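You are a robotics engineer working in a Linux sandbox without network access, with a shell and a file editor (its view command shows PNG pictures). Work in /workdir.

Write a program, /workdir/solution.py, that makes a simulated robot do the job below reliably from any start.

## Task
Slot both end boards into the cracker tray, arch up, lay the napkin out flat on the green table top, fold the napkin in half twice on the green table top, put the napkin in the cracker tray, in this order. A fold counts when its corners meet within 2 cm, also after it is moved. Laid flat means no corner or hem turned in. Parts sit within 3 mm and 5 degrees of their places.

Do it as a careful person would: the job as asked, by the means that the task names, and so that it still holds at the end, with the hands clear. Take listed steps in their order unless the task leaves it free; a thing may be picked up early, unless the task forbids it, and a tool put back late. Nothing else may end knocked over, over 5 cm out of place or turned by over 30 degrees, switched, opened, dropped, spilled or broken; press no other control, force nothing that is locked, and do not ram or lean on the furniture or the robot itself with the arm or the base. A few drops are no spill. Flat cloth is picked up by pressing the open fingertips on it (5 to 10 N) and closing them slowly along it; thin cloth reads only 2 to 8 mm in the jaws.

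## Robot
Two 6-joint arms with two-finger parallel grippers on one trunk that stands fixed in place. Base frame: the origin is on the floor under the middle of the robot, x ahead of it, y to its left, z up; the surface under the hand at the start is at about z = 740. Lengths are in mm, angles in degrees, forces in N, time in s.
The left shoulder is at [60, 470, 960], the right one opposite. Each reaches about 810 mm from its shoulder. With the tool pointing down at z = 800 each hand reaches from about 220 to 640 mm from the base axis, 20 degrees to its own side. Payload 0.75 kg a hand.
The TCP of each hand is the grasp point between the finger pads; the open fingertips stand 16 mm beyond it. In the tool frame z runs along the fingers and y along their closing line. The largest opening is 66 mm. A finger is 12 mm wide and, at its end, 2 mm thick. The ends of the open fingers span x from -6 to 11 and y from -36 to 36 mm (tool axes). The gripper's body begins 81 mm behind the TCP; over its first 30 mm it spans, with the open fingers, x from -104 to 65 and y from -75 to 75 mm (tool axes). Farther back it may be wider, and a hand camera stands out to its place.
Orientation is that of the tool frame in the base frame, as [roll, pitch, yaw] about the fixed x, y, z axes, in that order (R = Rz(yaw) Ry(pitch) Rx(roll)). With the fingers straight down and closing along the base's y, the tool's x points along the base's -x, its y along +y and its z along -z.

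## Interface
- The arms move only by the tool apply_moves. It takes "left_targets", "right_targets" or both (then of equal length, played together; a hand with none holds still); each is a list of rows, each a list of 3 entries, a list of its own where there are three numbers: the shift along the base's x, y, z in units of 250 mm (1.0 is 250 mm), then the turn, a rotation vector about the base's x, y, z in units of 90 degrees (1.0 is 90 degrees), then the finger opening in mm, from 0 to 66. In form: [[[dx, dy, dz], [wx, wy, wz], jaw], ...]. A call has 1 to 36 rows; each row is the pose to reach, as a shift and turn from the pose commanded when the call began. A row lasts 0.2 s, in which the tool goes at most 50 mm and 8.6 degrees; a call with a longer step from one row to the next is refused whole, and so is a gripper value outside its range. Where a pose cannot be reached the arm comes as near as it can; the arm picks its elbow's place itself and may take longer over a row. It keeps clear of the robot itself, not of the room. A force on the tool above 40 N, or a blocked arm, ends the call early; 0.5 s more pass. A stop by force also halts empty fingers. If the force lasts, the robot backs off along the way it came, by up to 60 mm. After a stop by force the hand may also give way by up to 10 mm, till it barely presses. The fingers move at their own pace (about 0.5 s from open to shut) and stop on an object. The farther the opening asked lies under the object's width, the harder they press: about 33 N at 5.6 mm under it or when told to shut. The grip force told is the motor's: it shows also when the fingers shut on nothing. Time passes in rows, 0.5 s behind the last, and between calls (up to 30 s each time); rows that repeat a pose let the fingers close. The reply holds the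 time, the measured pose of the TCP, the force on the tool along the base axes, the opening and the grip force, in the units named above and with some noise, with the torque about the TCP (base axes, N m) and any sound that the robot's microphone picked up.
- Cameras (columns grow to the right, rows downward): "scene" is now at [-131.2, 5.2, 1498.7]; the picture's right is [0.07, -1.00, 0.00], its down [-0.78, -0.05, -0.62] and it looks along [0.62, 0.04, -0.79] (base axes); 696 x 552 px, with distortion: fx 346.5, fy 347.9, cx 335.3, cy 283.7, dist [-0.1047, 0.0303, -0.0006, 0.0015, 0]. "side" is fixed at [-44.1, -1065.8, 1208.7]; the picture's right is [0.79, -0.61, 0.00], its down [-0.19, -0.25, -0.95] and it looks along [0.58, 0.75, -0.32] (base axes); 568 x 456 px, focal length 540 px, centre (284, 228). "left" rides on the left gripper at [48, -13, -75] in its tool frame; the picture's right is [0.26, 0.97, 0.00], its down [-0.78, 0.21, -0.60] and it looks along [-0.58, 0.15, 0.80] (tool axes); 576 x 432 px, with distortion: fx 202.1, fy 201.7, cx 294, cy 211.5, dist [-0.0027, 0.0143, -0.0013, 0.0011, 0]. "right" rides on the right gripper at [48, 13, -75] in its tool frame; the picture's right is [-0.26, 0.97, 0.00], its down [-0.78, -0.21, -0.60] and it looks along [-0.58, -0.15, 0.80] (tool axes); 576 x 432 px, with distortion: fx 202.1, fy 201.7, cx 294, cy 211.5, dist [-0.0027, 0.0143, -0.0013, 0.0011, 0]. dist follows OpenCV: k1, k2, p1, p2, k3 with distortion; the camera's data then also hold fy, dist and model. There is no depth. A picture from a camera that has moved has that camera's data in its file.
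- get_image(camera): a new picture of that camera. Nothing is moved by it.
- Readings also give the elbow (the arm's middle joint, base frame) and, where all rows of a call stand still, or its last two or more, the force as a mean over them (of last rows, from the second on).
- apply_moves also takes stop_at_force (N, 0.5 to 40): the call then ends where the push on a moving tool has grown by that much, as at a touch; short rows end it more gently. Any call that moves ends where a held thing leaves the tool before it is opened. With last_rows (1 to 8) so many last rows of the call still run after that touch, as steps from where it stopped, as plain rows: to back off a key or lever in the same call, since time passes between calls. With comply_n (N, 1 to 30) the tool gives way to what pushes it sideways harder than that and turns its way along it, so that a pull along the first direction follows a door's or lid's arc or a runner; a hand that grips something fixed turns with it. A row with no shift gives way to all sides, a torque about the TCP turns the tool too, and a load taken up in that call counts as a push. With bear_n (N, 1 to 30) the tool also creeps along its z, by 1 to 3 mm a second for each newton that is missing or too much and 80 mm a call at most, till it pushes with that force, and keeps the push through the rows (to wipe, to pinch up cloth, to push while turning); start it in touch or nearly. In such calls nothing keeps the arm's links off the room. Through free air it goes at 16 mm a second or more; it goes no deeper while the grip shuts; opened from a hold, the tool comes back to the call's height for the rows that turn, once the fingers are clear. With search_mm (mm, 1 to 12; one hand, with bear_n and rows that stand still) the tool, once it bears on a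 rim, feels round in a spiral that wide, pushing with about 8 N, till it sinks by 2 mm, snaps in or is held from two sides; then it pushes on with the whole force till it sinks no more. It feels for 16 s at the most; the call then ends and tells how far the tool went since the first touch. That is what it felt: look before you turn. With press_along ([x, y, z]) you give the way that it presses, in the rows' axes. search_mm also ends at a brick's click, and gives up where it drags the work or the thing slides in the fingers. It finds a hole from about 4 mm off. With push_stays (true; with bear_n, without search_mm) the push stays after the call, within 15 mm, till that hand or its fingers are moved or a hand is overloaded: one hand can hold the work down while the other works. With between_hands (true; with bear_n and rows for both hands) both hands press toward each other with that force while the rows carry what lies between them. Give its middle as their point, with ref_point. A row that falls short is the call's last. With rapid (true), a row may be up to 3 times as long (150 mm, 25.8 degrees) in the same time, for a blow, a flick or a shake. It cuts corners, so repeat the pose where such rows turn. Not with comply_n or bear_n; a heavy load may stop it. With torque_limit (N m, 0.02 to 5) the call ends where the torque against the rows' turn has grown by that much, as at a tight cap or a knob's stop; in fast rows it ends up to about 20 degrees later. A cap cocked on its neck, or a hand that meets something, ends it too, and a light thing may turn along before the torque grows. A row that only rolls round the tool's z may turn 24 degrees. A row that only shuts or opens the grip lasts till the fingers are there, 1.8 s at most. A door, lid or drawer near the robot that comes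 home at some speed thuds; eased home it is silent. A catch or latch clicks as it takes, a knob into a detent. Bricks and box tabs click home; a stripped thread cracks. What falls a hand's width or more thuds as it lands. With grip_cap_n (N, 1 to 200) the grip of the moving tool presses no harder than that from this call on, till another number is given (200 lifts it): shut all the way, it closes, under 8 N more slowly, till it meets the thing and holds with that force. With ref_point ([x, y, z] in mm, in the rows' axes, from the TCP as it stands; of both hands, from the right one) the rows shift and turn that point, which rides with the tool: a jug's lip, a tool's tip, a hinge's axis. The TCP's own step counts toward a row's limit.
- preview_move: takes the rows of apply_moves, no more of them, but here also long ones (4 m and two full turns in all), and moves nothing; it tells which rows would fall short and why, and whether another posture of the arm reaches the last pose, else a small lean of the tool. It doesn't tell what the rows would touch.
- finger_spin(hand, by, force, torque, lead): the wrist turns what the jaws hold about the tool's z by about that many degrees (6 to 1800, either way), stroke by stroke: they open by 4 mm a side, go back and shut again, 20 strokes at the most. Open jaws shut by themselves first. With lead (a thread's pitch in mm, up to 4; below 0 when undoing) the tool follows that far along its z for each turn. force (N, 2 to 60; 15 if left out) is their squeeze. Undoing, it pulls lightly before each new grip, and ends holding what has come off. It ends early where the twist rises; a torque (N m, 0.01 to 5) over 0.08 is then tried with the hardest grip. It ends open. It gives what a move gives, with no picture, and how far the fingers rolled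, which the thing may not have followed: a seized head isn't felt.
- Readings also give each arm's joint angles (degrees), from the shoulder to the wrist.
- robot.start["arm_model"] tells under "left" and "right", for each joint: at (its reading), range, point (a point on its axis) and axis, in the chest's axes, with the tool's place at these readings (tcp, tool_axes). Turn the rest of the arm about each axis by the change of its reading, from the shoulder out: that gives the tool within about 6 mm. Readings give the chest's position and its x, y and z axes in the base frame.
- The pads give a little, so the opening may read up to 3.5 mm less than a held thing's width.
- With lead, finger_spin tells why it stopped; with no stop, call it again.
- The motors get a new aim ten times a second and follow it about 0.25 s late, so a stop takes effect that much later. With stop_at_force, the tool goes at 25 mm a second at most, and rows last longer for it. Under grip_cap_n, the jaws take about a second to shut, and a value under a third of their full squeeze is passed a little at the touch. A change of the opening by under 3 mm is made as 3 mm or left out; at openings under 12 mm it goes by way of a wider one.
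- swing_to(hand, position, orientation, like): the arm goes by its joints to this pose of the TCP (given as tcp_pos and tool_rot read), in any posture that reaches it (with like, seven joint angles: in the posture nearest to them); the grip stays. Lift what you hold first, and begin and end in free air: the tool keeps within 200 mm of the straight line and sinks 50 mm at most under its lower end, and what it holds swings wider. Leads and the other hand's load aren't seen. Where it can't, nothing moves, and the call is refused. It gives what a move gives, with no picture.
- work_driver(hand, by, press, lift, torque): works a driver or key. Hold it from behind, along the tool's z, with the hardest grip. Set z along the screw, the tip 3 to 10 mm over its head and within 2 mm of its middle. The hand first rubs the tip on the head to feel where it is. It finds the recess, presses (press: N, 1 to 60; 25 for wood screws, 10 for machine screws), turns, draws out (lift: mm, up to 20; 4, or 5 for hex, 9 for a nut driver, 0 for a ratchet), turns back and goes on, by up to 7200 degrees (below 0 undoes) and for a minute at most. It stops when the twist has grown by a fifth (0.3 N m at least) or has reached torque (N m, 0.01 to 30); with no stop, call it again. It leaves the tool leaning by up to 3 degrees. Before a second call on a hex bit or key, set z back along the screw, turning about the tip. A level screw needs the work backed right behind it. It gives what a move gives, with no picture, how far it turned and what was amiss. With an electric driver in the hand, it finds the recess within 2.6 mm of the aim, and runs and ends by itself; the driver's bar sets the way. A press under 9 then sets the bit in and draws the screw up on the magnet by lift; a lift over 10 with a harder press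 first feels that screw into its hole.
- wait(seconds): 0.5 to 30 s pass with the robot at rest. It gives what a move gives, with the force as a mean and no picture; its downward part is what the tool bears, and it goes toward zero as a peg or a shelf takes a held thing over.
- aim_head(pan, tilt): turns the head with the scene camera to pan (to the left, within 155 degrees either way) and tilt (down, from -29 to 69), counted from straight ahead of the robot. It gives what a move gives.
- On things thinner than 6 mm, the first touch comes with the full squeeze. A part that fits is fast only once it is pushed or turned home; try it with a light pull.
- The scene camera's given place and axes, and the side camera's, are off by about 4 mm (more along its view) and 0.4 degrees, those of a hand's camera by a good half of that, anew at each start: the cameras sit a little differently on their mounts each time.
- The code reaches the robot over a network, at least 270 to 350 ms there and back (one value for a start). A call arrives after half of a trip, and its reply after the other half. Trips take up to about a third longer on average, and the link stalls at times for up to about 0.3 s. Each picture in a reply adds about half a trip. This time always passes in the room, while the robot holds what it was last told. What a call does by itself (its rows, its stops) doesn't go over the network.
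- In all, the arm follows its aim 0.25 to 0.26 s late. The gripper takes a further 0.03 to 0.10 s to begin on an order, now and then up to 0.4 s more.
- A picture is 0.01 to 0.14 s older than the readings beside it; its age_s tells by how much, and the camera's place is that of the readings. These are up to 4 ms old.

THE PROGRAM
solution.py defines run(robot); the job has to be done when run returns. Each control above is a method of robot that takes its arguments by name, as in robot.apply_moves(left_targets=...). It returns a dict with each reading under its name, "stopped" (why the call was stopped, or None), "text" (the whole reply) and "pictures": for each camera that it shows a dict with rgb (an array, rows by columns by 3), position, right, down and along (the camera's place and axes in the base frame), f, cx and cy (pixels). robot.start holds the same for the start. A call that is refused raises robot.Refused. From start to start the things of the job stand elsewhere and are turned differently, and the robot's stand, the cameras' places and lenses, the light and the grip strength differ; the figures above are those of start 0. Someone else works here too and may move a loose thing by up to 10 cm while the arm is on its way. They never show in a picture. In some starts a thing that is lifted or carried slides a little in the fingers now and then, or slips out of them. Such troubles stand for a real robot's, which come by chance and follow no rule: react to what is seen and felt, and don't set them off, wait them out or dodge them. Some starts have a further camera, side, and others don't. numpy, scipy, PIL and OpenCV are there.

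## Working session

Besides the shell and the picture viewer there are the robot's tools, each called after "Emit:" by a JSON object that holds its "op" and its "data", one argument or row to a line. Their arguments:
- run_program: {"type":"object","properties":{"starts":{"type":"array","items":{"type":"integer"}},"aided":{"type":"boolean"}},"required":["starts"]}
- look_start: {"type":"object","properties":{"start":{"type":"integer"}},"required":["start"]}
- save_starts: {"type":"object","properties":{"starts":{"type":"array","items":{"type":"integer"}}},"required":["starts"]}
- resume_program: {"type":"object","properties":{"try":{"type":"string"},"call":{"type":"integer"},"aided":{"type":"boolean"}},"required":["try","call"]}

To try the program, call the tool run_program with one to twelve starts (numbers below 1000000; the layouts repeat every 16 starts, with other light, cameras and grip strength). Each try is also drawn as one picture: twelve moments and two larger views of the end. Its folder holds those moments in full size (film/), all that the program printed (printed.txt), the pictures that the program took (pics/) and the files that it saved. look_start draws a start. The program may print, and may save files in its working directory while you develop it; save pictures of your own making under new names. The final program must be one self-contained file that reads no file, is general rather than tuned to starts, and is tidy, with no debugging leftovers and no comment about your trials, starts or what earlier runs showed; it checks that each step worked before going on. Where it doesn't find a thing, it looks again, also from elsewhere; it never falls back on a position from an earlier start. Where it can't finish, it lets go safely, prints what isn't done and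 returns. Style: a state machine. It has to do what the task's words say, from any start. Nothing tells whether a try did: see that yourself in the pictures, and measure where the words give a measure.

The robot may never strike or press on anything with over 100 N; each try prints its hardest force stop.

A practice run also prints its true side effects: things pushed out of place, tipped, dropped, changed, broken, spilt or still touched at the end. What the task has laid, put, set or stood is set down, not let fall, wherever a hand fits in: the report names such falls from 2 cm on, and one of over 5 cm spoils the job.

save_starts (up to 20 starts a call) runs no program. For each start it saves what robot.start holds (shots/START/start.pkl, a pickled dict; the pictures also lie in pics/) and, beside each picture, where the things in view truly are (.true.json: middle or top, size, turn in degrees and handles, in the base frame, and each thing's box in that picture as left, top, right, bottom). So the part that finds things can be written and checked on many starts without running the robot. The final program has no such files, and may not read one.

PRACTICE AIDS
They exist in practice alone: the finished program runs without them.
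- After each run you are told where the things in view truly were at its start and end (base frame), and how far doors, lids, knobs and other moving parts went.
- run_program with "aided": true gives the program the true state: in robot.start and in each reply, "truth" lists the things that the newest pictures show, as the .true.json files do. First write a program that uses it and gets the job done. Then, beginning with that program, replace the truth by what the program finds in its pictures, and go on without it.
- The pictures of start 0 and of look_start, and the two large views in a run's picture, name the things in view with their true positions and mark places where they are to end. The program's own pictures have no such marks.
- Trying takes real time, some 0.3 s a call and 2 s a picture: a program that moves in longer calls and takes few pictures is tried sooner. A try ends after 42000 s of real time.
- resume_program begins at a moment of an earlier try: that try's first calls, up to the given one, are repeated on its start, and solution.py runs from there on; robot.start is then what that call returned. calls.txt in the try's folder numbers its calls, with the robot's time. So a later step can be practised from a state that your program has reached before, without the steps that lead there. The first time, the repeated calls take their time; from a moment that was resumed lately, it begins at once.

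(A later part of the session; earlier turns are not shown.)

```bash
cd /workdir; cat src/j_job.py
```

```text
# ---------------------------------------------------------------- the job

STEPS = ("slot both end boards into the tray", "lay the napkin out flat", "fold the napkin twice", "put the napkin in the tray")
GAZES = ((0.0, 52.0), (-12.0, 55.0), (12.0, 49.0))
ASIDE = (0.0, 220.0, 0.0)

# Seconds after which laying the napkin out is given up.
PATIENCE = 3800.0

# The share of the fingertips' turn that the cloth under them follows.
TWIST_YIELD = 0.75

# Per state: how often it may be entered, and the state that follows a setback in it.
STATES = {
    "orient": (4, "orient"), "fetch_board": (8, "count_boards"), "seat_board": (10, "count_boards"),
    "find_board": (12, "count_boards"), "pass_board": (5, "count_boards"), "take_back": (6, "count_boards"),
    "count_boards": (24, "count_boards"), "spread": (80, "set_down"), "drag": (14, "set_down"), "peel": (8, "set_down"),
    "hang": (22, "set_down"), "turn": (24, "set_down"), "shove": (24, "set_down"), "draw_back": (24, "set_down"),
    "smooth": (12, "set_down"), "fold": (8, "set_down"), "check_fold": (40, "set_down"), "aim": (14, "set_down"),
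    "gather": (10, "set_down"), "stow": (10, "set_down"), "inspect": (10, "inspect"), "tidy": (8, "inspect"),
    "retrieve": (6, "set_down"), "set_down": (24, "set_down"), "give_up": (2, "give_up")}


class Job:
    """The state machine: each state is a method that returns the name of the next."""

    def __init__(self, robot):
        self.rig = Rig(robot)
        self.arms = self.left, self.right = self.rig.left, self.rig.right
        self.deadline = time.monotonic() + PATIENCE
        self.joiner, self.hands = Joiner(self.rig, self.right, self.left), Hands(self.rig)
        self.steps_done, self.visits, self.setbacks, self.gaze = 0, dict.fromkeys(STATES, 0), dict.fromkeys(STATES, 0), 0
        self.tray, self.seated, self.rack, self.racked, self.rack_moved = None, [], None, [-1, 1], pose()
        self.table, self.cloth, self.home, self.goal, self.rest = None, None, None, None, None
        self.leading, self.moves, self.open_corner, self.aims, self.haul = np.zeros(3), [], None, 0, None

    def run(self):
        state = "orient"
        while state != "done":
            state = self.step(state)
        print("Not done: " + "; ".join(STEPS[self.steps_done:]) if self.steps_done < len(STEPS) else "The job is done.")

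    def step(self, state):
        limit, recovery = STATES[state]
        self.visits[state] += 1
        if self.visits[state] > limit:
            return "done" if state == "give_up" else "give_up"
        try:
            print(state.replace("_", " "), end="; ")
            return getattr(self, state)()
        except (Setback, ArithmeticError, LookupError, RuntimeError, TypeError, ValueError, cv2.error) as setback:
            print(f"setback: {setback!r}")
            self.setbacks[state] += 1
            return recovery

    # ------------------------------------------------------------ looking

    @property
    def tray_pose(self):
        return self.tray[0].frame.world

    def search(self, find, name):
        """What find makes of a scene picture; as long as that is None, the head looks from another direction."""
        for _ in GAZES:
            found = find(self.rig.look())
            if found is not None:
                return found
            self.gaze = (self.gaze + 1) % len(GAZES)
            self.rig.call("aim_head", pan=GAZES[self.gaze][0], tilt=GAZES[self.gaze][1])
        raise Setback(f"{name} is not to be seen")

    def track_tray(self, shot):
        """Brings the tray's place up to date; returns the picture if that shows it."""
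        if self.tray is not None:
            tray = tray_bodies(self.tray_pose, self.seated)
            if best_fit([shot], [tray], outline=(5, 3), edge=(2, 1.5))[1] > 0.55:
                self.tray = tray
                return shot
        T = find_tray(shot, self.seated)
        if T is None:
            return None
        self.tray = tray_bodies(T, self.seated)
        return shot

    def view_napkin(self):
        """Looks at the table with the hands out of the way; the cloth is None if the napkin is all in the tray."""
        def find(shot):
            table = self.track_tray(shot) and Table(shot, self.tray_pose)
            return table if table and (table.cloth is not None or table.stowed is not None or table.draped) else None

        self.rig.park(*self.arms)
        self.table = self.search(find, "the napkin")
        self.cloth = None if self.table.cloth is None else Cloth(self.table)
        self.home = free_middle(self.table)
        return self.table, self.cloth

    def orient(self):
        """Finds the tray, and calibrates both arms and all cameras on it."""
        rig, left, right = self.rig, self.left, self.right
        rig.park(left, right)
        rig.call("aim_head", pan=GAZES[self.gaze][0], tilt=GAZES[self.gaze][1])
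        self.search(self.track_tray, "the tray")
        tray = self.tray_pose
        middle, views = tray[:3, 3] + UP * 20, []
        for group in ([(right, middle + [-80, -40, 350], 180, 8), (left, [380, 330, 1000], 90, 52)],
                      [(right, middle + [-60, 230, 260], 90, 48)],
                      [(right, middle + [40, -120, 280], 90, 0), (left, [450, 150, 1000], 45, 50)],
                      [(right, middle + [-100, -200, 300], 230, 45), (left, [330, 20, 1000], 100, 45)]):
            rig.travel({arm: arm.nearest(viewing_pose(middle, np.array(eye), yaw, slant)) for arm, eye, yaw, slant in group})
            for arm, *_ in group:
                shot = rig.look(arm, 15, 5)
                mount = measure_mount(shot, arm)
                if fit([shot], [Body(TRAY, Frame(tray))], outline=(40, 30, 20, 10, 5)).min() > 0.5:
                    views.append((arm, arm.q.copy(), shot, mount))
        rig.park(left, right)
        self.tray = tray_bodies(calibrate(rig, rig.look(), views, tray), ())
        return "fetch_board"

    # ------------------------------------------------------------ the boards

    def fetch_board(self):
        """Takes the nearest board out of the rack."""
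        def find(shot):
            rack = self.track_tray(shot) and find_rack(shot, self.racked, self.tray)
            return rack and (rack, Table(shot, self.tray_pose))

        self.rig.park(self.right)
        (rack, nearest, *rest), table = self.search(find, "the rack")
        self.rack = rack.frame.world
        plan = plan_fetch(self.right, nearest.frame.world, rest, self.tray, self.slot)
        rack, nearest, *rest = bodies = rack_bodies(self.rack, self.racked)
        self.joiner.take([nearest, rack] + rest, self.tray, *plan)
        move, T = plan_pull(self.right, bodies, self.joiner.grip, self.tray, table, self.rack_moved)
        self.rack, self.racked, self.rack_moved = rack.frame.world @ move, self.racked[1:], self.rack_moved @ move
        if not np.allclose(move, pose()):
            self.joiner.pull(T)
        self.joiner.lift()
        return "seat_board"

    @property
    def slot(self):
        """The free slot farthest from the rack."""
        rack = self.tray_pose if self.rack is None else self.rack
        return max({-1, 1} - set(self.seated), key=lambda side: apart(self.tray_pose @ slot_pose(side), rack)[0])

    def find_board(self):
        """Looks for a board that is neither in the rack nor in a slot, and picks it up or slides it to where it can."""
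        def find(shot):
            guesses = self.track_tray(shot) and spot_board(shot, self.tray + rack)
            return guesses and (guesses, Table(shot, self.tray_pose))

        arm, joiner = self.right, self.joiner
        rack = [] if self.rack is None else rack_bodies(self.rack, self.racked)
        self.rig.park(*self.arms)
        guesses, table = self.search(find, "the fallen board")
        board = joiner.locate(guesses, rack, self.tray)
        if board[2, 2] > 0.9:
            joiner.take([loose_board(board, 0.2)], rack + self.tray, *plan_fetch(arm, board, rack[1:], self.tray, self.slot))
            joiner.lift()
            return "seat_board"
        T = plan_picking(arm, board, rack + self.tray, 1.0)
        if T is None:
            self.hands.draw({arm: plan_slide(arm, board, rack + self.tray, table)})
            return "find_board"
        joiner.close_on([loose_board(board, 0.2)], rack + self.tray, inverse(board) @ T, WIDE_GAP, face_of(board)[:3, 2], by_edges)
        joiner.lift()
        return "pass_board"

    def pass_board(self):
        """Passes the fallen board to the left hand."""
        self.joiner.pass_on()
        return "take_back"

    def take_back(self):
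        """Has the left hand turn the board upright, and takes it from there by its arch."""
        held = self.joiner.turn_upright()
        board = self.joiner.locate([shifted(held, (0, 0, height)) for height in (0, -15, 15)], [], [])
        self.joiner.take([loose_board(board, 0.2)], [], *plan_fetch(
            self.right, board, [], self.tray, self.slot, lambda T: hands_apart([T, self.left.pose], BOARD_JAW)))
        self.joiner.withdraw_helper()
        self.search(self.track_tray, "the tray")
        return "seat_board"

    def seat_board(self):
        """Slots the board in the hand into the tray."""
        slot = self.slot
        ways = ways_to_seat(self.right, self.right.pose, self.joiner.grip, self.tray, slot, -2.0)
        if not ways:
            raise Setback("the slot is out of reach")
        tray = self.joiner.seat(self.tray, ways[0][1], self.seated)
        self.seated.append(slot)
        self.tray = tray_bodies(tray[0].frame.world, self.seated)
        return self.after_boards()

    def count_boards(self):
        """After a setback: goes on with a board that is still in the fingers, or else looks which slots are filled."""
        if self.joiner.helping is not None:
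            if by_faces(self.left):
                return "take_back"
            self.joiner.withdraw_helper()
        if self.joiner.holds():
            self.joiner.lift()
            self.search(self.track_tray, "the tray")
            return "seat_board" if by_faces(self.right) else "pass_board"
        self.joiner.back_off()
        self.rig.park(self.right)
        self.seated = seated_boards(self.search(self.track_tray, "the tray"), self.tray_pose)
        self.tray = tray_bodies(self.tray_pose, self.seated)
        if self.setbacks["fetch_board"] > 3:
            self.racked = []
        return self.after_boards()

    def after_boards(self):
        if len(self.seated) < 2:
            return "find_board" if len(self.seated) + len(self.racked) < 2 else "fetch_board"
        self.steps_done = 1
        return "spread"

    # ------------------------------------------------------------ laying the napkin flat

    def spread(self):
        """Looks at the napkin and decides how to get it flat."""
        table, cloth = self.view_napkin()
        self.steps_done, self.goal = 1, self.home
        if time.monotonic() > self.deadline:
            return "give_up"
        if cloth is None or (table.stowed is not None or table.draped) and cloth.share < 0.3:
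            return "retrieve"
        lenience = min(1 + 0.04 * max(len(self.moves) - 8, 0), 1.4)
        if cloth.outline[:, 0].min() > table.near + 4:
            if cloth.flaws(cloth.ears if self.just("smooth") else ()) < (1 if cloth.ears else lenience):
                self.steps_done = 2
                return "fold"
            if self.just("shove") and cloth.flaws(cloth.ears) < lenience:
                return "smooth"
        if self.just("turn") and cloth.share > 0.74:
            return "shove"
        if cloth.nearly_open and sum(move in ("turn", "shove") for move in self.moves[-8:]) < 8:
            if cloth.worst_hem(self.leading) == NEAR_HEM:
                if not self.just("shove", "shove"):
                    return "shove"
            elif self.just("shove") or "turn" not in self.moves[-3:]:
                return "turn"
        if not cloth.nearly_open and self.moves[-4:].count("hang") >= 3 and "drag" not in self.moves[-4:]:
            self.goal = self.home + ASIDE
        if np.linalg.norm(cloth.middle - self.goal) > 130:
            return "drag"
        return "peel" if cloth.share < 0.35 and any(map(self.just, ("fold", "hang", "stow"))) else "hang"

    def just(self, *moves):
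        """Whether these were the last things done to the napkin."""
        return tuple(self.moves[-len(moves):]) == moves

    def note(self, move):
        self.moves.append(move)
        self.open_corner = None

    def drag(self):
        """Slides the napkin over the table by its foremost part, which also loosens a heap."""
        strokes = plan_drag(self.table, self.cloth, self.arms, self.goal)
        if strokes is None:
            raise Setback("the napkin is out of reach")
        self.note("drag")
        self.hands.draw(strokes)
        self.leading = np.zeros(3)
        return "spread"

    def peel(self):
        """Opens a folded or tightly heaped napkin by carrying its uppermost corner over the rest."""
        plan = plan_peel(self.table, self.cloth, self.left, heading(-90) if self.open_corner is None else self.open_corner)
        if plan is None:
            return "hang"
        self.note("peel")
        self.hands.take(plan[0])
        self.hands.follow(plan[1], speed=130)
        self.hands.release([self.left])
        self.leading = np.zeros(3)
        return "spread"

    def hang(self):
        """Lifts the napkin by the ends of its most hem-like edge, stretches it and lays it out."""
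        margin = CORNER_INSET + 5 * self.setbacks["hang"] % 15
        edges = self.cloth.edges(self.leading)
        plan = plan_hang(self.table, edges, self.cloth, self.arms, self.home, margin)
        if edges and edges[0][0] < 4 and (plan is None or plan[0] > edges[0][0] + 3.5) and not self.just("swivel"):
            strokes = plan_swivel(self.table, self.cloth, self.arms, self.home, *edges[0][1:])
            if strokes:
                self.note("swivel")
                self.hands.draw(strokes)
                self.leading = np.zeros(3)
                return "spread"
        if plan is None:
            self.goal = self.home + ASIDE
            return "drag"
        _, poses, way = plan
        self.note("hang")
        self.hands.take(poses)
        paths = plan_lift(self.table, self.pair(), self.home)
        if paths is None:
            raise Setback("the napkin cannot be lifted")
        self.hands.follow(paths, speed=130, hold=2)
        self.hands.stretch(self.left, self.right)
        lay, paths = plan_opening(self.table, self.pair(), self.home, way)
        self.hands.lay_out(paths, lay.travel)
        self.leading = lay.travel
        return "spread"

    def pair(self):
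        return Pair({arm: arm.pose for arm in self.arms})

    def turn(self):
        """Gives the napkin a quarter turn on the table, to bring its worst hem toward the robot."""
        self.note("turn")
        rest = resting_place(self.table, self.arms, self.home)
        for way in {RIGHT_HEM: [-1], FAR_HEM: [-1, 1], LEFT_HEM: [1]}[self.cloth.worst_hem(self.leading)]:
            spin = 90 * way + wrap(bearing(rest[1] - rest[0]) - bearing(self.cloth.normals[FAR_HEM]))
            strokes = plan_turn(self.table, self.cloth, self.arms, rest.mean(axis=0), spin)
            if strokes:
                self.hands.draw(strokes)
                self.leading = rot_z(90 * way) @ self.leading
                return "spread"
        return "hang"

    def shove(self):
        """Pushes the napkin over the table's near edge, where a hem that is turned in drops open."""
        self.note("shove")
        self.rest = resting_place(self.table, self.arms, self.home)
        strokes = plan_shove(self.table, self.cloth, self.arms, self.rest)
        if strokes is None:
            return "hang"
        self.hands.draw(strokes)
        return "draw_back"

    def draw_back(self):
        """Draws the napkin back onto the table by its far corners, which pulls it smooth."""
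        table, cloth = self.view_napkin()
        strokes = cloth and plan_draw_back(table, cloth, self.arms, self.rest)
        if not strokes:
            return "spread" if cloth is None else "drag"
        self.hands.draw(strokes)
        return "spread"

    def smooth(self):
        """Strokes corner tips that stand up outward and presses them flat."""
        self.note("smooth")
        for k in self.cloth.ears:
            stroke = plan_smoothing(self.table, self.arms, self.cloth.corners[k], unit(self.cloth.corners[k] - self.cloth.middle))
            if stroke:
                self.hands.smooth(*stroke)
                self.rig.park(stroke[0])
        return "spread"

    # ------------------------------------------------------------ folding and stowing

    def fold(self):
        """Lifts the napkin by its middle line and lays it down doubled; then swings one end of the crease onto the other."""
        left, right = self.arms
        plan = plan_fold(self.table, self.arms, self.cloth.corners, self.tray_pose)
        if plan is None or self.setbacks["fold"] % 3 == 2:
            self.setbacks["fold"] += plan is not None
            return "hang" if self.just("shove", "shove") else "shove"
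        poses, lay, paths = plan
        self.note("fold")
        self.hands.take(poses)
        self.hands.lay_fold(paths)
        other_end = right.tip
        self.hands.release([right], 14 * lay.travel)
        self.rig.park(right)
        swing = swing_path(self.table, left, left.pose, other_end, lay.travel)
        if swing is None:
            raise Setback("the second fold is out of reach")
        self.hands.follow(swing, speed=40)
        self.hands.release([left], 14 * lay.travel)
        self.open_corner, self.aims = -unit(lay.travel + lay.across), 0
        return "check_fold"

    def check_fold(self):
        """Looks whether the napkin is a neat quarter, and whether its closed corner points to the tray."""
        _, cloth = self.view_napkin()
        if cloth is None or not cloth.folded:
            print("The napkin does not lie neatly folded; laying it out again.")
            return "spread"
        corner, outward = cloth.corner_toward(-self.open_corner)
        self.open_corner = -outward
        if self.aims < 3 and (Haul(self.tray_pose, cloth.middle).direction @ outward < math.cos(math.radians(22))
                              or tray_distance(self.tray_pose, corner) < 22):
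            return "aim"
        return "stow" if self.steps_done == 3 else "gather"

    def aim(self):
        """Turns the folded napkin so that its closed corner points to the tray."""
        self.aims += 1
        plan = plan_twist(self.table, self.arms, self.cloth, -self.open_corner, self.tray_pose)
        if plan is None:
            raise Setback("the folded napkin is out of reach")
        self.hands.twist(*plan)
        self.open_corner = rot_z(TWIST_YIELD * wrap(tool_yaw(plan[2]) - tool_yaw(plan[1]))) @ self.open_corner
        return "check_fold"

    def gather(self):
        """Looks at the napkin's four corners from close by and brings them together."""
        corner, outward = self.cloth.corner_toward(self.open_corner)
        poses = plan_straddle(self.table, self.right, self.left, corner, outward)
        if poses is None:
            return "aim" if self.aims < 3 else "spread"
        if not self.hands.gather(poses, self.right, self.left, corner, outward):
            print("The napkin's corners do not meet; laying it out again.")
            return "spread"
        self.steps_done = 3
        return "check_fold"

    def stow(self):
        """Takes the folded napkin by its closed corner and draws it over the rim into the tray."""
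        arm, middle = self.right, self.cloth.middle
        corner, outward = self.cloth.corner_toward(-self.open_corner)
        poses = plan_straddle(self.table, self.left, arm, corner, outward, lambda T: Haul(self.tray_pose, middle).path(arm, T))
        if poses is None:
            return "aim" if self.aims < 3 else "spread"
        self.hands.bite(poses, self.left, arm, corner, outward)
        self.track_tray(self.rig.look())
        self.haul = Haul(self.tray_pose, middle)
        path = self.haul.path(arm, arm.pose)
        if path is None:
            raise Setback("the tray is out of reach with the napkin")
        self.note("stow")
        self.hands.follow({arm: path}, speed=90)
        self.hands.release([arm], gap=PINCH_GAP)
        return "inspect"

    def inspect(self):
        """Looks whether the napkin lies in the tray."""
        table, cloth = self.view_napkin()
        if table.stowed is None or table.draped or cloth is not None and cloth.share > 0.03:
            print("The napkin is not all in the tray; laying it out again.")
            return "spread"
        return "tidy"

    def tidy(self):
        """Looks from close by whether the corners still meet in the tray, and nudges them together if not."""
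        arm, (corner, outward) = self.right, self.haul.tail
        above = arm.nearest(tip_pose(corner - outward * 14 + UP * (BOARD_HEIGHT + 12), bearing(outward)))
        self.rig.travel({arm: above}, jaw=WIDE_GAP, height=860)
        corner, spread = self.hands.tips(arm, corner, outward)
        for gap in TIDY_GAPS:
            outward = unit(corner - self.haul.end)
            plan = spread > TIDY_SPREAD and plan_tidy(self.table, arm, corner, outward, spread)
            if not plan:
                break
            self.hands.tidy(arm, *plan, outward, gap)
            self.rig.travel({arm: above}, jaw=WIDE_GAP, height=820)
            corner, spread = self.hands.tips(arm, corner, outward)
        self.rig.park(arm)
        if spread > TIDY_SPREAD + 5:
            print("The napkin's corners have come apart; laying it out again.")
            return "spread"
        self.steps_done = 4
        return "done"

    # ------------------------------------------------------------ recovery

    def retrieve(self):
        """Pinches the napkin where it lies in the tray, to lay it back on the table."""
        depth = depth_in(self.table.stowed & self.table.chart.polygon(apply(self.tray_pose, box([-70, 70], [-70, 70], [0]))))
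        point = self.table.chart.place(np.unravel_index(depth.argmax(), depth.shape))
        stances = [stance for along in (0, 45, 90, 135)
                   for stance in self.table.stances(self.right, point, along + 20 * self.visits["retrieve"], level=TRAY_FLOOR)]
        if not stances:
            raise Setback("the napkin is out of reach in the tray")
        self.hands.take({self.right: min(stances, key=lambda stance: stance[0])[1]})
        return "set_down"

    def set_down(self):
        """Lays what the hands still hold of the napkin on the free table, and frees them."""
        holding = [arm for arm in self.arms if holds_cloth(arm)]
        if holding and (max(arm.tip[2] for arm in holding) > TABLE_Z + 70 or tray_distance(self.tray_pose, holding[0].tip) < 1):
            self.open_corner = None
            self.hands.rise([arm for arm in self.arms if arm not in holding and arm.tip[2] < TABLE_Z + 30])
            self.rig.park(*(arm for arm in self.arms if arm not in holding))
            self.rig.move(plan_setting_down(self.table, holding, self.home), speed=110)
        self.hands.release([arm for arm in self.arms if arm in holding or arm.tip[2] < TABLE_Z + 30], gap=DRAW_GAP)
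        return "spread" if self.open_corner is None else "check_fold"

    def give_up(self):
        """Puts down what the hands hold and takes them clear."""
        if self.joiner.holds() or self.joiner.helping is not None:
            self.joiner.put_down(self.tray)
        elif self.table is not None:
            self.set_down()
        self.rig.park(*self.arms)
        return "done"


def run(robot):
    Job(robot).run()
```

```bash
cd /workdir; cat src/f_boards.py
```

```text
# ---------------------------------------------------------------- the end boards

GRIP_Z, BOARD_JAW, SLOT_DEPTH, CARRY_LIFT = BOARD_HEIGHT - 13, 30.0, WALL_TOP - TRAY_FLOOR, 84.0
PASSING_PLACE = (400.0, -20.0, 915.0)
GRIPS = [(yaw, lean, along) for yaw in (0, 180) for lean in (30, 35, 20, 10, 0) for along in (0, -15, 15, -30, 30, -42, 42)]


def board_grip(yaw, lean, along):
    """The tool on a board's top edge, in the board's axes."""
    return tool_pose([along, 0, GRIP_Z], yaw, lean) @ pose([-PAD_X, 0, 0])


def keeps_clear(T, gap, bodies, margin=4.0):
    points = apply(T, hand_points(gap))
    low = points[points[:, 2] < PLATFORM_TOP + 2 + margin]
    return (points[:, 2].min() > TABLE_Z + margin and not np.any(low[:, 0] < PLATFORM_X + 2 + margin)
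            and all(body.clearance(points) > margin for body in bodies))


def by_faces(arm):
    return arm.jaw == 0 and 5 < arm.gap < 13


def by_edges(arm):
    return arm.jaw == 0 and BOARD_HEIGHT - 9 < arm.gap < BOARD_HEIGHT + 4


def ease(arm, T, heights, least=2.0):
    """A cost that grows toward the end of the arm's reach at a pose and these heights over it; inf beyond."""
    slack = min(arm.slack(shifted(T, UP * height)) for height in heights)
    return np.inf if slack < least else (max(9 - slack, 0) / 4) ** 2


def tipped_poses(arm, board, grip, height):
    """(cost, tool pose, degrees) for a grip on a board that is tipped toward the robot about this height."""
    pivot = pose(UP * height)
    for tipped in (0, 4, 8, 12, 18, 26):
        T = board @ pivot @ pose(rotation=rot_x(tipped)) @ inverse(pivot) @ grip
        cost = ease(arm, T, (0, 45)) + (tipped / 6) ** 2 + 8 * (tipped > 8)
        if cost < np.inf:
            yield cost, T, tipped
        if cost < 0.5:
            return


def ways_to_take(arm, board, others, grips=GRIPS):
    """(cost, tool pose, opening, grip) for a board that stands upright."""
    found = []
    for yaw, lean, along in grips:
        grip = board_grip(yaw, lean, along)
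        for cost, T, tipped in tipped_poses(arm, board, grip, 25):
            if keeps_clear(T, BOARD_JAW, others):
                found.append((cost + ((lean - 30) / 25) ** 2 + (along / 40) ** 2, T, BOARD_JAW + 0.7 * tipped, grip))
    return sorted(found, key=lambda way: way[0])


def ways_to_seat(arm, start, grip, tray, side, margin):
    """(cost, the board's pose in the tray's axes) for a board held with this grip, coming from the start pose."""
    found = []
    for half_turn in (0, 180):
        seat = slot_pose(side) @ pose(rotation=rot_z(half_turn))
        T = tray[0].frame.world @ seat @ grip
        cost = ease(arm, T, (0, CARRY_LIFT), max(margin / 2, 0))
        if cost < np.inf and keeps_clear(T, BOARD_JAW, tray, margin):
            cost += 2 * (not keeps_clear(T, BOARD_JAW, tray, margin + 6))
            roll = arm.joints(T)[5]
            found.append((cost + (max(abs(roll) - 110, 0) / 50) ** 2 + abs(roll - arm.joints(start)[5]) / 150, seat))
    return sorted(found, key=lambda way: way[0])


def plan_fetch(arm, board, others, tray, side, suits=lambda T: True):
    """The best (tool in the board's axes, opening) that takes an upright board so that it can go into this slot."""
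    plans = []
    for cost, T, jaw, grip in [way for way in ways_to_take(arm, board, others + tray) if suits(way[1])][:30]:
        plans += [(cost + way[0], inverse(board) @ T, jaw) for way in ways_to_seat(arm, T, grip, tray, side, 4.0)[:1]]
    if not plans:
        raise Setback("the board is out of reach")
    return min(plans, key=lambda plan: plan[0])[1:]


def plan_pull(arm, rack, grip, tray, table, before):
    """The least (move in its own axes, tool pose) that brings the rack within easy reach, after the moves before."""
    home, options = rack[0].frame.world, []
    outline = np.array([[x, y, 0] for x in np.linspace(-118, 118, 9) for y in (-40, 40)])
    walls = Body(Solid([box([-125, 125], [-128, 128], [-50, 50])]), tray[0].frame)
    margin = min(walls.clearance(apply(home, outline)) - 1, 10)
    tallest = max(table.at(table.height, apply(home, outline)).max(), TABLE_Z + LOW_THINGS)
    for shift, swing in itertools.product((0, 10, 20, 30, 38, 55, 75), (0, -7, 7, -14, 14, -21, 21)):
        move = pose([0, -shift, 0], rot_z(swing))
        T, (distance, angle) = home @ move, apart(before @ move, pose())
        held = min(tipped_poses(arm, T @ rack[1].frame.local, grip, 8), key=lambda way: way[0], default=None)
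        if (held is None or walls.clearance(apply(T, outline)) < margin
                or table.at(table.height, apply(T, outline)).max() > tallest):
            continue
        cost = 0.5 * held[0] + 3 * (shift != 0 or swing != 0) + (distance / 25) ** 2 + (angle / 15) ** 2
        cost += 30 * (distance > 42 or angle > 24)
        if len(rack) == 3:
            ways = ways_to_take(arm, T @ rack[2].frame.guess, tray, GRIPS[::3])
            cost += ways[0][0] if ways else 60
        options.append((cost, move, held[1]))
    return min(options, key=lambda option: option[0])[1:] if options else (pose(), None)


def face_of(board):
    """Axes in the middle of a lying board's upper face, with x along the board and z out of the face."""
    return board @ BOARD_MIDDLE @ pose(rotation=rot_x(-90 * np.sign(board[2, 1]))) @ pose(UP * 5)


def plan_picking(arm, board, bodies, margin):
    """The best tool pose, or None, with the open fingers beside both long edges of a lying board."""
    found, face = [], face_of(board)
    for yaw, lean, along in itertools.product((0, 180), range(-40, 41, 10), (0, -20, 20, -38, 38)):
        T = face @ touch_pose(np.array([along, 0, -8.5]), yaw, lean, yaw, WIDE_GAP)
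        cost, tips = ease(arm, T, (0, 45)), apply(T, box([-1, 10], [-35, 35], [TIP - 6]))
        if cost < np.inf and keeps_clear(T, WIDE_GAP, bodies, margin) and all(body.clearance(tips) > margin for body in bodies):
            found.append((cost + (lean / 25) ** 2 + (along / 40) ** 2 + effort(arm, T, 11), T))
    return min(found, key=lambda way: way[0])[1] if found else None


def plan_slide(arm, board, bodies, table):
    """The shortest stroke of the fingertips that slides a lying board to where it can be picked up."""
    face, points = face_of(board), apply(board, BOARD.points[::3]) + UP * 2
    outward = bearing(face[:3, 3] - SHOULDER[arm.name])
    shifts = [face[:3, :2] @ step * [1, 1, 0] for step in itertools.product(range(-180, 181, 30), (0, -20, 20, -45, 45, -70, 70))]
    for shift in sorted(shifts, key=np.linalg.norm):
        swept = np.vstack([points + part * shift for part in np.linspace(0, 1, 6)])
        if (min(body.clearance(swept) for body in bodies) < -3 or table.at(table.height, swept).max() > TABLE_Z + LOW_THINGS + 15
                or swept[:, 0].min() < table.near or plan_picking(arm, shifted(board, shift), bodies, 5) is None):
            continue
        for lean, off in itertools.product(range(0, 55, 9), (0, -45, 45, -90, 90)):
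            stroke = [touch_pose(face[:3, 3] + part * shift, outward + 180 + off, lean, outward, STROKE_GAP) for part in (0, 1.15)]
            if all(ease(arm, T, (0, 45)) < 1 and keeps_clear(T, STROKE_GAP, bodies) for T in stroke):
                return stroke
    raise Setback("the fallen board is out of reach")


def righting(board):
    """Poses in which a board in the air turns upright about its length."""
    upright = pose(PASSING_PLACE, rot_z(90 * np.sign(board[1, 0])))
    return [blend(board @ BOARD_MIDDLE, upright, part) @ inverse(BOARD_MIDDLE) for part in np.linspace(0, 1, 5)]


def plan_passing(arm, grip, other):
    """(the board's pose, the other hand's grip) to pass a board that is held by its edges, so that it can be turned upright."""
    found = []
    for end, yaw, pitch, roll, aside, about in itertools.product((1, -1), (0, -20, 20), (0, 18, 36), (90, 65, 115), (0, -50), (0, 180)):
        attitude = rot_x(pitch) @ rot_z(90 * end + yaw) @ rot_x(-roll * np.sign(grip[1, 2]))
        board = pose(np.add(PASSING_PLACE, [0, aside, 0]), attitude) @ inverse(BOARD_MIDDLE)
        hold = tool_pose([end * (BOARD_HALF - 24), 0, 22], about, 45, 90 + 90 * end) @ pose([-PAD_X, 0, 0])
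        way = [board @ hold @ pose(-UP * 100)] + [T @ hold for T in righting(board)]
        cost = ease(arm, board @ grip, (0, 55)) + max(ease(other, T, [0], 6) for T in way)
        if cost < np.inf and other.follows(way) and hands_apart([board @ grip, board @ hold], WIDE_GAP):
            cost += np.abs(other.joints(way[1]) - other.joints(way[-1])).sum() / 150 + effort(other, way[1], 11)
            found.append((cost + abs(arm.joints(board @ grip)[5] - arm.q[5]) / 150 + abs(roll - 90) / 50, board, hold))
    if not found:
        raise Setback("the board cannot be passed to the other hand")
    return min(found, key=lambda option: option[0])[1:]


class Joiner:
    """Moves boards into the tray with one hand, watching with its camera and the scene camera.

    The other hand helps to turn a fallen board upright. Their grips are kept as the tool's pose in the board's axes.
    """

    def __init__(self, rig, arm, helper):
        self.rig, self.arm, self.helper = rig, arm, helper
        self.drift, self.grip, self.helping = np.eye(4), None, None

    def look(self):
        return [self.rig.look(self.arm, 1.5, 0.5), self.rig.look()]

    def measure(self, shots, bodies, others=()):
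        """Fits bodies to the pictures and notes how far the hand truly is from its reading; returns the agreements."""
        scores = fit(shots, bodies, others, outline=(9, 5), edge=(3, 2, 1.5))
        self.drift = self.arm.pose @ inverse(shots[0].hand.world)
        return scores

    def go(self, path, **options):
        return self.rig.move({self.arm: [self.drift @ T for T in path]}, **options)

    def back_off(self):
        self.rig.grip([self.arm], WIDE_GAP if self.arm.gap > 45 else BOARD_JAW)
        self.rig.move({self.arm: self.arm.nearest(shifted(self.arm.pose, UP * 55))}, speed=110)
        self.grip = None

    def holds(self):
        return self.grip is not None and (by_faces(self.arm) or by_edges(self.arm))

    def close_on(self, bodies, others, grip, jaw, back, held):
        """Looks at the first of these bodies, a board, from just behind a grip, and shuts the fingers on it."""
        rig, arm, board = self.rig, self.arm, bodies[0].frame
        rig.travel({arm: arm.nearest(shifted(board.world @ grip, back * 45))}, jaw=jaw, height=880)
        if self.measure(self.look(), bodies, others)[:, 0].mean() < 0.45:
            raise Setback("the board is not where it was")
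        for heights in ((30, 13), (0,)):
            way = [arm.nearest(self.drift @ shifted(board.world @ grip, back * height)) for height in heights]
            if rig.move({arm: way}, speed=70, hold=1)["stopped"]:
                raise Setback("the fingers met something on the way to the board")
            rig.settle({arm: way[-1]})
        rig.grip([arm], 0.0)
        if not held(arm):
            raise Setback("the fingers did not get hold of the board")
        self.grip = inverse(board.world) @ inverse(self.drift) @ arm.pose

    def take(self, bodies, others, grip, jaw):
        """Takes the first of these bodies, an upright board, by its faces."""
        self.close_on(bodies, others, grip, jaw, UP, by_faces)
        yaw = 0 if self.grip[0, 0] > 0 else 180
        lean = math.degrees(math.atan2(self.grip[0, 2], -self.grip[2, 2])) * (1 if yaw == 0 else -1)
        self.grip = tool_pose(self.grip[:3, 3] * [1, 0, 1], yaw, lean)

    def locate(self, guesses, bodies, others):
        """Looks from two sides at a board that is near one of these poses, and at the bodies beside it; returns its pose."""
        rig, arm = self.rig, self.arm
        middle, shots = apply(guesses[0], BOARD_MIDDLE[:3, 3]), [rig.look()]
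        for side in (-35, 35):
            back = bearing(SHOULDER[arm.name] - middle) + side
            rig.travel({arm: arm.nearest(viewing_pose(middle, middle + 170 * heading(back) + UP * 190, back, 42))}, jaw=WIDE_GAP)
            shots.append(rig.look(arm, 1.5, 0.5))
        (board,), _ = best_fit(shots, [[loose_board(T)] for T in guesses], outline=(30, 15, 8, 4), likeness=board_likeness)
        if fit(shots, [board] + bodies, others)[:, 0].mean() < 0.45:
            raise Setback("the board is not to be made out")
        return board.frame.world

    def pass_on(self):
        """Gives the board that is held by its edges to the other hand, which takes one end by its faces."""
        rig, arm, helper = self.rig, self.arm, self.helper
        board, hold = plan_passing(arm, self.grip, helper)
        rig.travel({arm: board @ self.grip})
        T = arm.pose @ inverse(self.grip) @ hold
        rig.travel({helper: T @ pose(-UP * 100)}, jaw=WIDE_GAP)
        rig.move({helper: T}, speed=60, hold=1)
        rig.grip([helper], 0.0)
        self.helping = hold
        if not by_faces(helper):
            self.withdraw_helper()
            raise Setback("the other hand did not get hold of the board")

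    def turn_upright(self):
        """Leaves the board to the other hand, which turns it upright; returns its pose."""
        self.back_off()
        self.rig.park(self.arm)
        self.rig.move({self.helper: [T @ self.helping for T in righting(self.helper.pose @ inverse(self.helping))]}, speed=100)
        if not by_faces(self.helper):
            raise Setback("the board slipped from the fingers")
        return self.helper.pose @ inverse(self.helping)

    def withdraw_helper(self):
        self.rig.grip([self.helper], PINCH_GAP)
        self.helping = None
        self.rig.move({self.helper: self.helper.nearest(self.helper.pose @ pose(-UP * 90))}, speed=110)
        self.rig.park(self.helper)

    def pull(self, T):
        """Slides the rack over the table by the board that is held in it."""
        self.go([shifted(inverse(self.drift) @ self.arm.pose, UP * 1.5), shifted(T, UP * 1.5)], speed=45, hold=1)

    def lift(self):
        """Draws the board straight up to the height at which it is carried."""
        arm, start = self.arm, self.arm.pose
        rise = TABLE_Z + RACK_FLOOR + GRIP_Z + CARRY_LIFT - start[2, 3]
        if rise > 45:
            self.rig.move({arm: shifted(start, UP * 20)}, speed=50)
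            self.rig.move({arm: [arm.nearest(shifted(start, UP * height)) for height in (45, rise)]}, speed=120)
        if not self.holds():
            raise Setback("the board slipped from the fingers")

    def board_in_hand(self, shots, others):
        """The held board as the pictures show it: where it was gripped, or else where it has slid to."""
        best, at_pads = (0.0, None), pose(self.grip[:3, 3])
        for drop, tilt in itertools.product((0, 9, -9, 18), (0, 10, -10, 22, -22)):
            slid = inverse(self.grip) @ at_pads @ pose(-UP * drop, rot_y(tilt)) @ inverse(at_pads)
            board = Body(BOARD, Frame(slid, Play([5, 0.3, 4], [0.4, 3, 0.4]), Frame(self.arm.pose)))
            _, score = best_fit(shots, [[board]], others, outline=(9, 5), edge=(3, 2), likeness=board_likeness)
            best = max(best, (score, board.frame.local), key=lambda found: found[0])
            if score > 0.6:
                break
        if best[0] < 0.3:
            raise Setback("the board is not to be seen in the fingers")
        return Body(BOARD, Frame(best[1], Play([4, 0.3, 4], [0.4, 3, 0.4]), shots[0].hand))

    def aim(self, tray, seated):
        """Measures the tray and the board in the hand anew; returns the tray's bodies."""
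        shots, tray = self.look(), tray_bodies(tray[0].frame.world, seated)
        board = self.board_in_hand(shots, tray)
        scores = self.measure(shots, tray + [board])
        self.grip = inverse(board.frame.local)
        if scores[:, 0].max() < 0.5:
            raise Setback("the tray is not where it was")
        return tray

    def seat(self, tray, seat, seated):
        """Enters one end of the board, lays it against the wall, then levels the board and presses it down."""
        def at(height, along=0.0, tilt=0.0):
            return tray[0].frame.world @ seat @ pose([along * end, 0, height], rot_y(tilt * end)) @ self.grip

        rig, arm, end = self.rig, self.arm, np.sign(self.grip[0, 0])
        self.drift = np.eye(4)
        rig.travel({arm: at(SLOT_DEPTH + 20)}, height=TABLE_Z + GRIP_Z + CARRY_LIFT)
        for _ in range(3):
            tray = self.aim(tray, seated)
            goal = self.drift @ at(SLOT_DEPTH + 20)
            if np.dot(apart(arm.pose, goal), [1.0, 2.0]) < 12:
                break
            if not keeps_clear(at(0), BOARD_JAW, tray, -2.0):
                raise Setback("the board has turned too far in the fingers")
            rig.move({arm: goal}, speed=80)
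        self.go([at(SLOT_DEPTH + 12, -2.5, 3.5)], speed=60, hold=1)
        rig.settle({arm: self.drift @ at(SLOT_DEPTH + 12, -2.5, 3.5)}, 1.2)
        way = [at(SLOT_DEPTH - 3, -2.5, 3.5), at(SLOT_DEPTH - 3, 1.8, 3.5), at(SLOT_DEPTH - 12, 1.5)]
        if not self.go(way, speed=22, hold=1, stop_at_force=22)["stopped"]:
            self.go([at(12, 1.5)], speed=25, stop_at_force=22)
            rig.play({arm: [(arm.q, 0.0)] * 6}, bear_n=9, press_along=DOWN)
        if by_faces(arm) and (inverse(self.drift) @ arm.pose)[2, 3] < at(7)[2, 3]:
            tray = self.aim(tray, seated)
            off = inverse(at(0) @ inverse(self.grip)) @ inverse(self.drift) @ arm.pose @ inverse(self.grip)
            feet = apply(off, box([-BOARD_HALF, BOARD_HALF], [0], [0]))
            if np.abs(feet[:, 1]).max() < 4 and feet[:, 2].max() < 4:
                self.back_off()
                return tray
        rig.move({arm: arm.nearest(shifted(arm.pose, UP * 45))}, speed=70)
        raise Setback("the board did not go into its slot")

    def put_down(self, tray):
        """Lowers the held board until it touches, over the tray's floor if the hand has it upright, and lets go."""
        if self.helping is None and by_faces(self.arm):
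            poses = [tray[0].frame.world @ pose(UP * TRAY_FLOOR, rot_z(yaw)) @ self.grip for yaw in (45, 135, 225, 315)]
            self.rig.travel({self.arm: shifted(max(poses, key=self.arm.slack), UP * 30)}, height=TABLE_Z + GRIP_Z + CARRY_LIFT + 20)
        if self.helping is not None:
            self.turn_upright()
        arm = self.arm if self.helping is None else self.helper
        self.rig.move({arm: arm.nearest(shifted(arm.pose, UP * (TABLE_Z + 18 - arm.pose[2, 3])))}, speed=25, stop_at_force=10)
        self.back_off() if self.helping is None else self.withdraw_helper()
```

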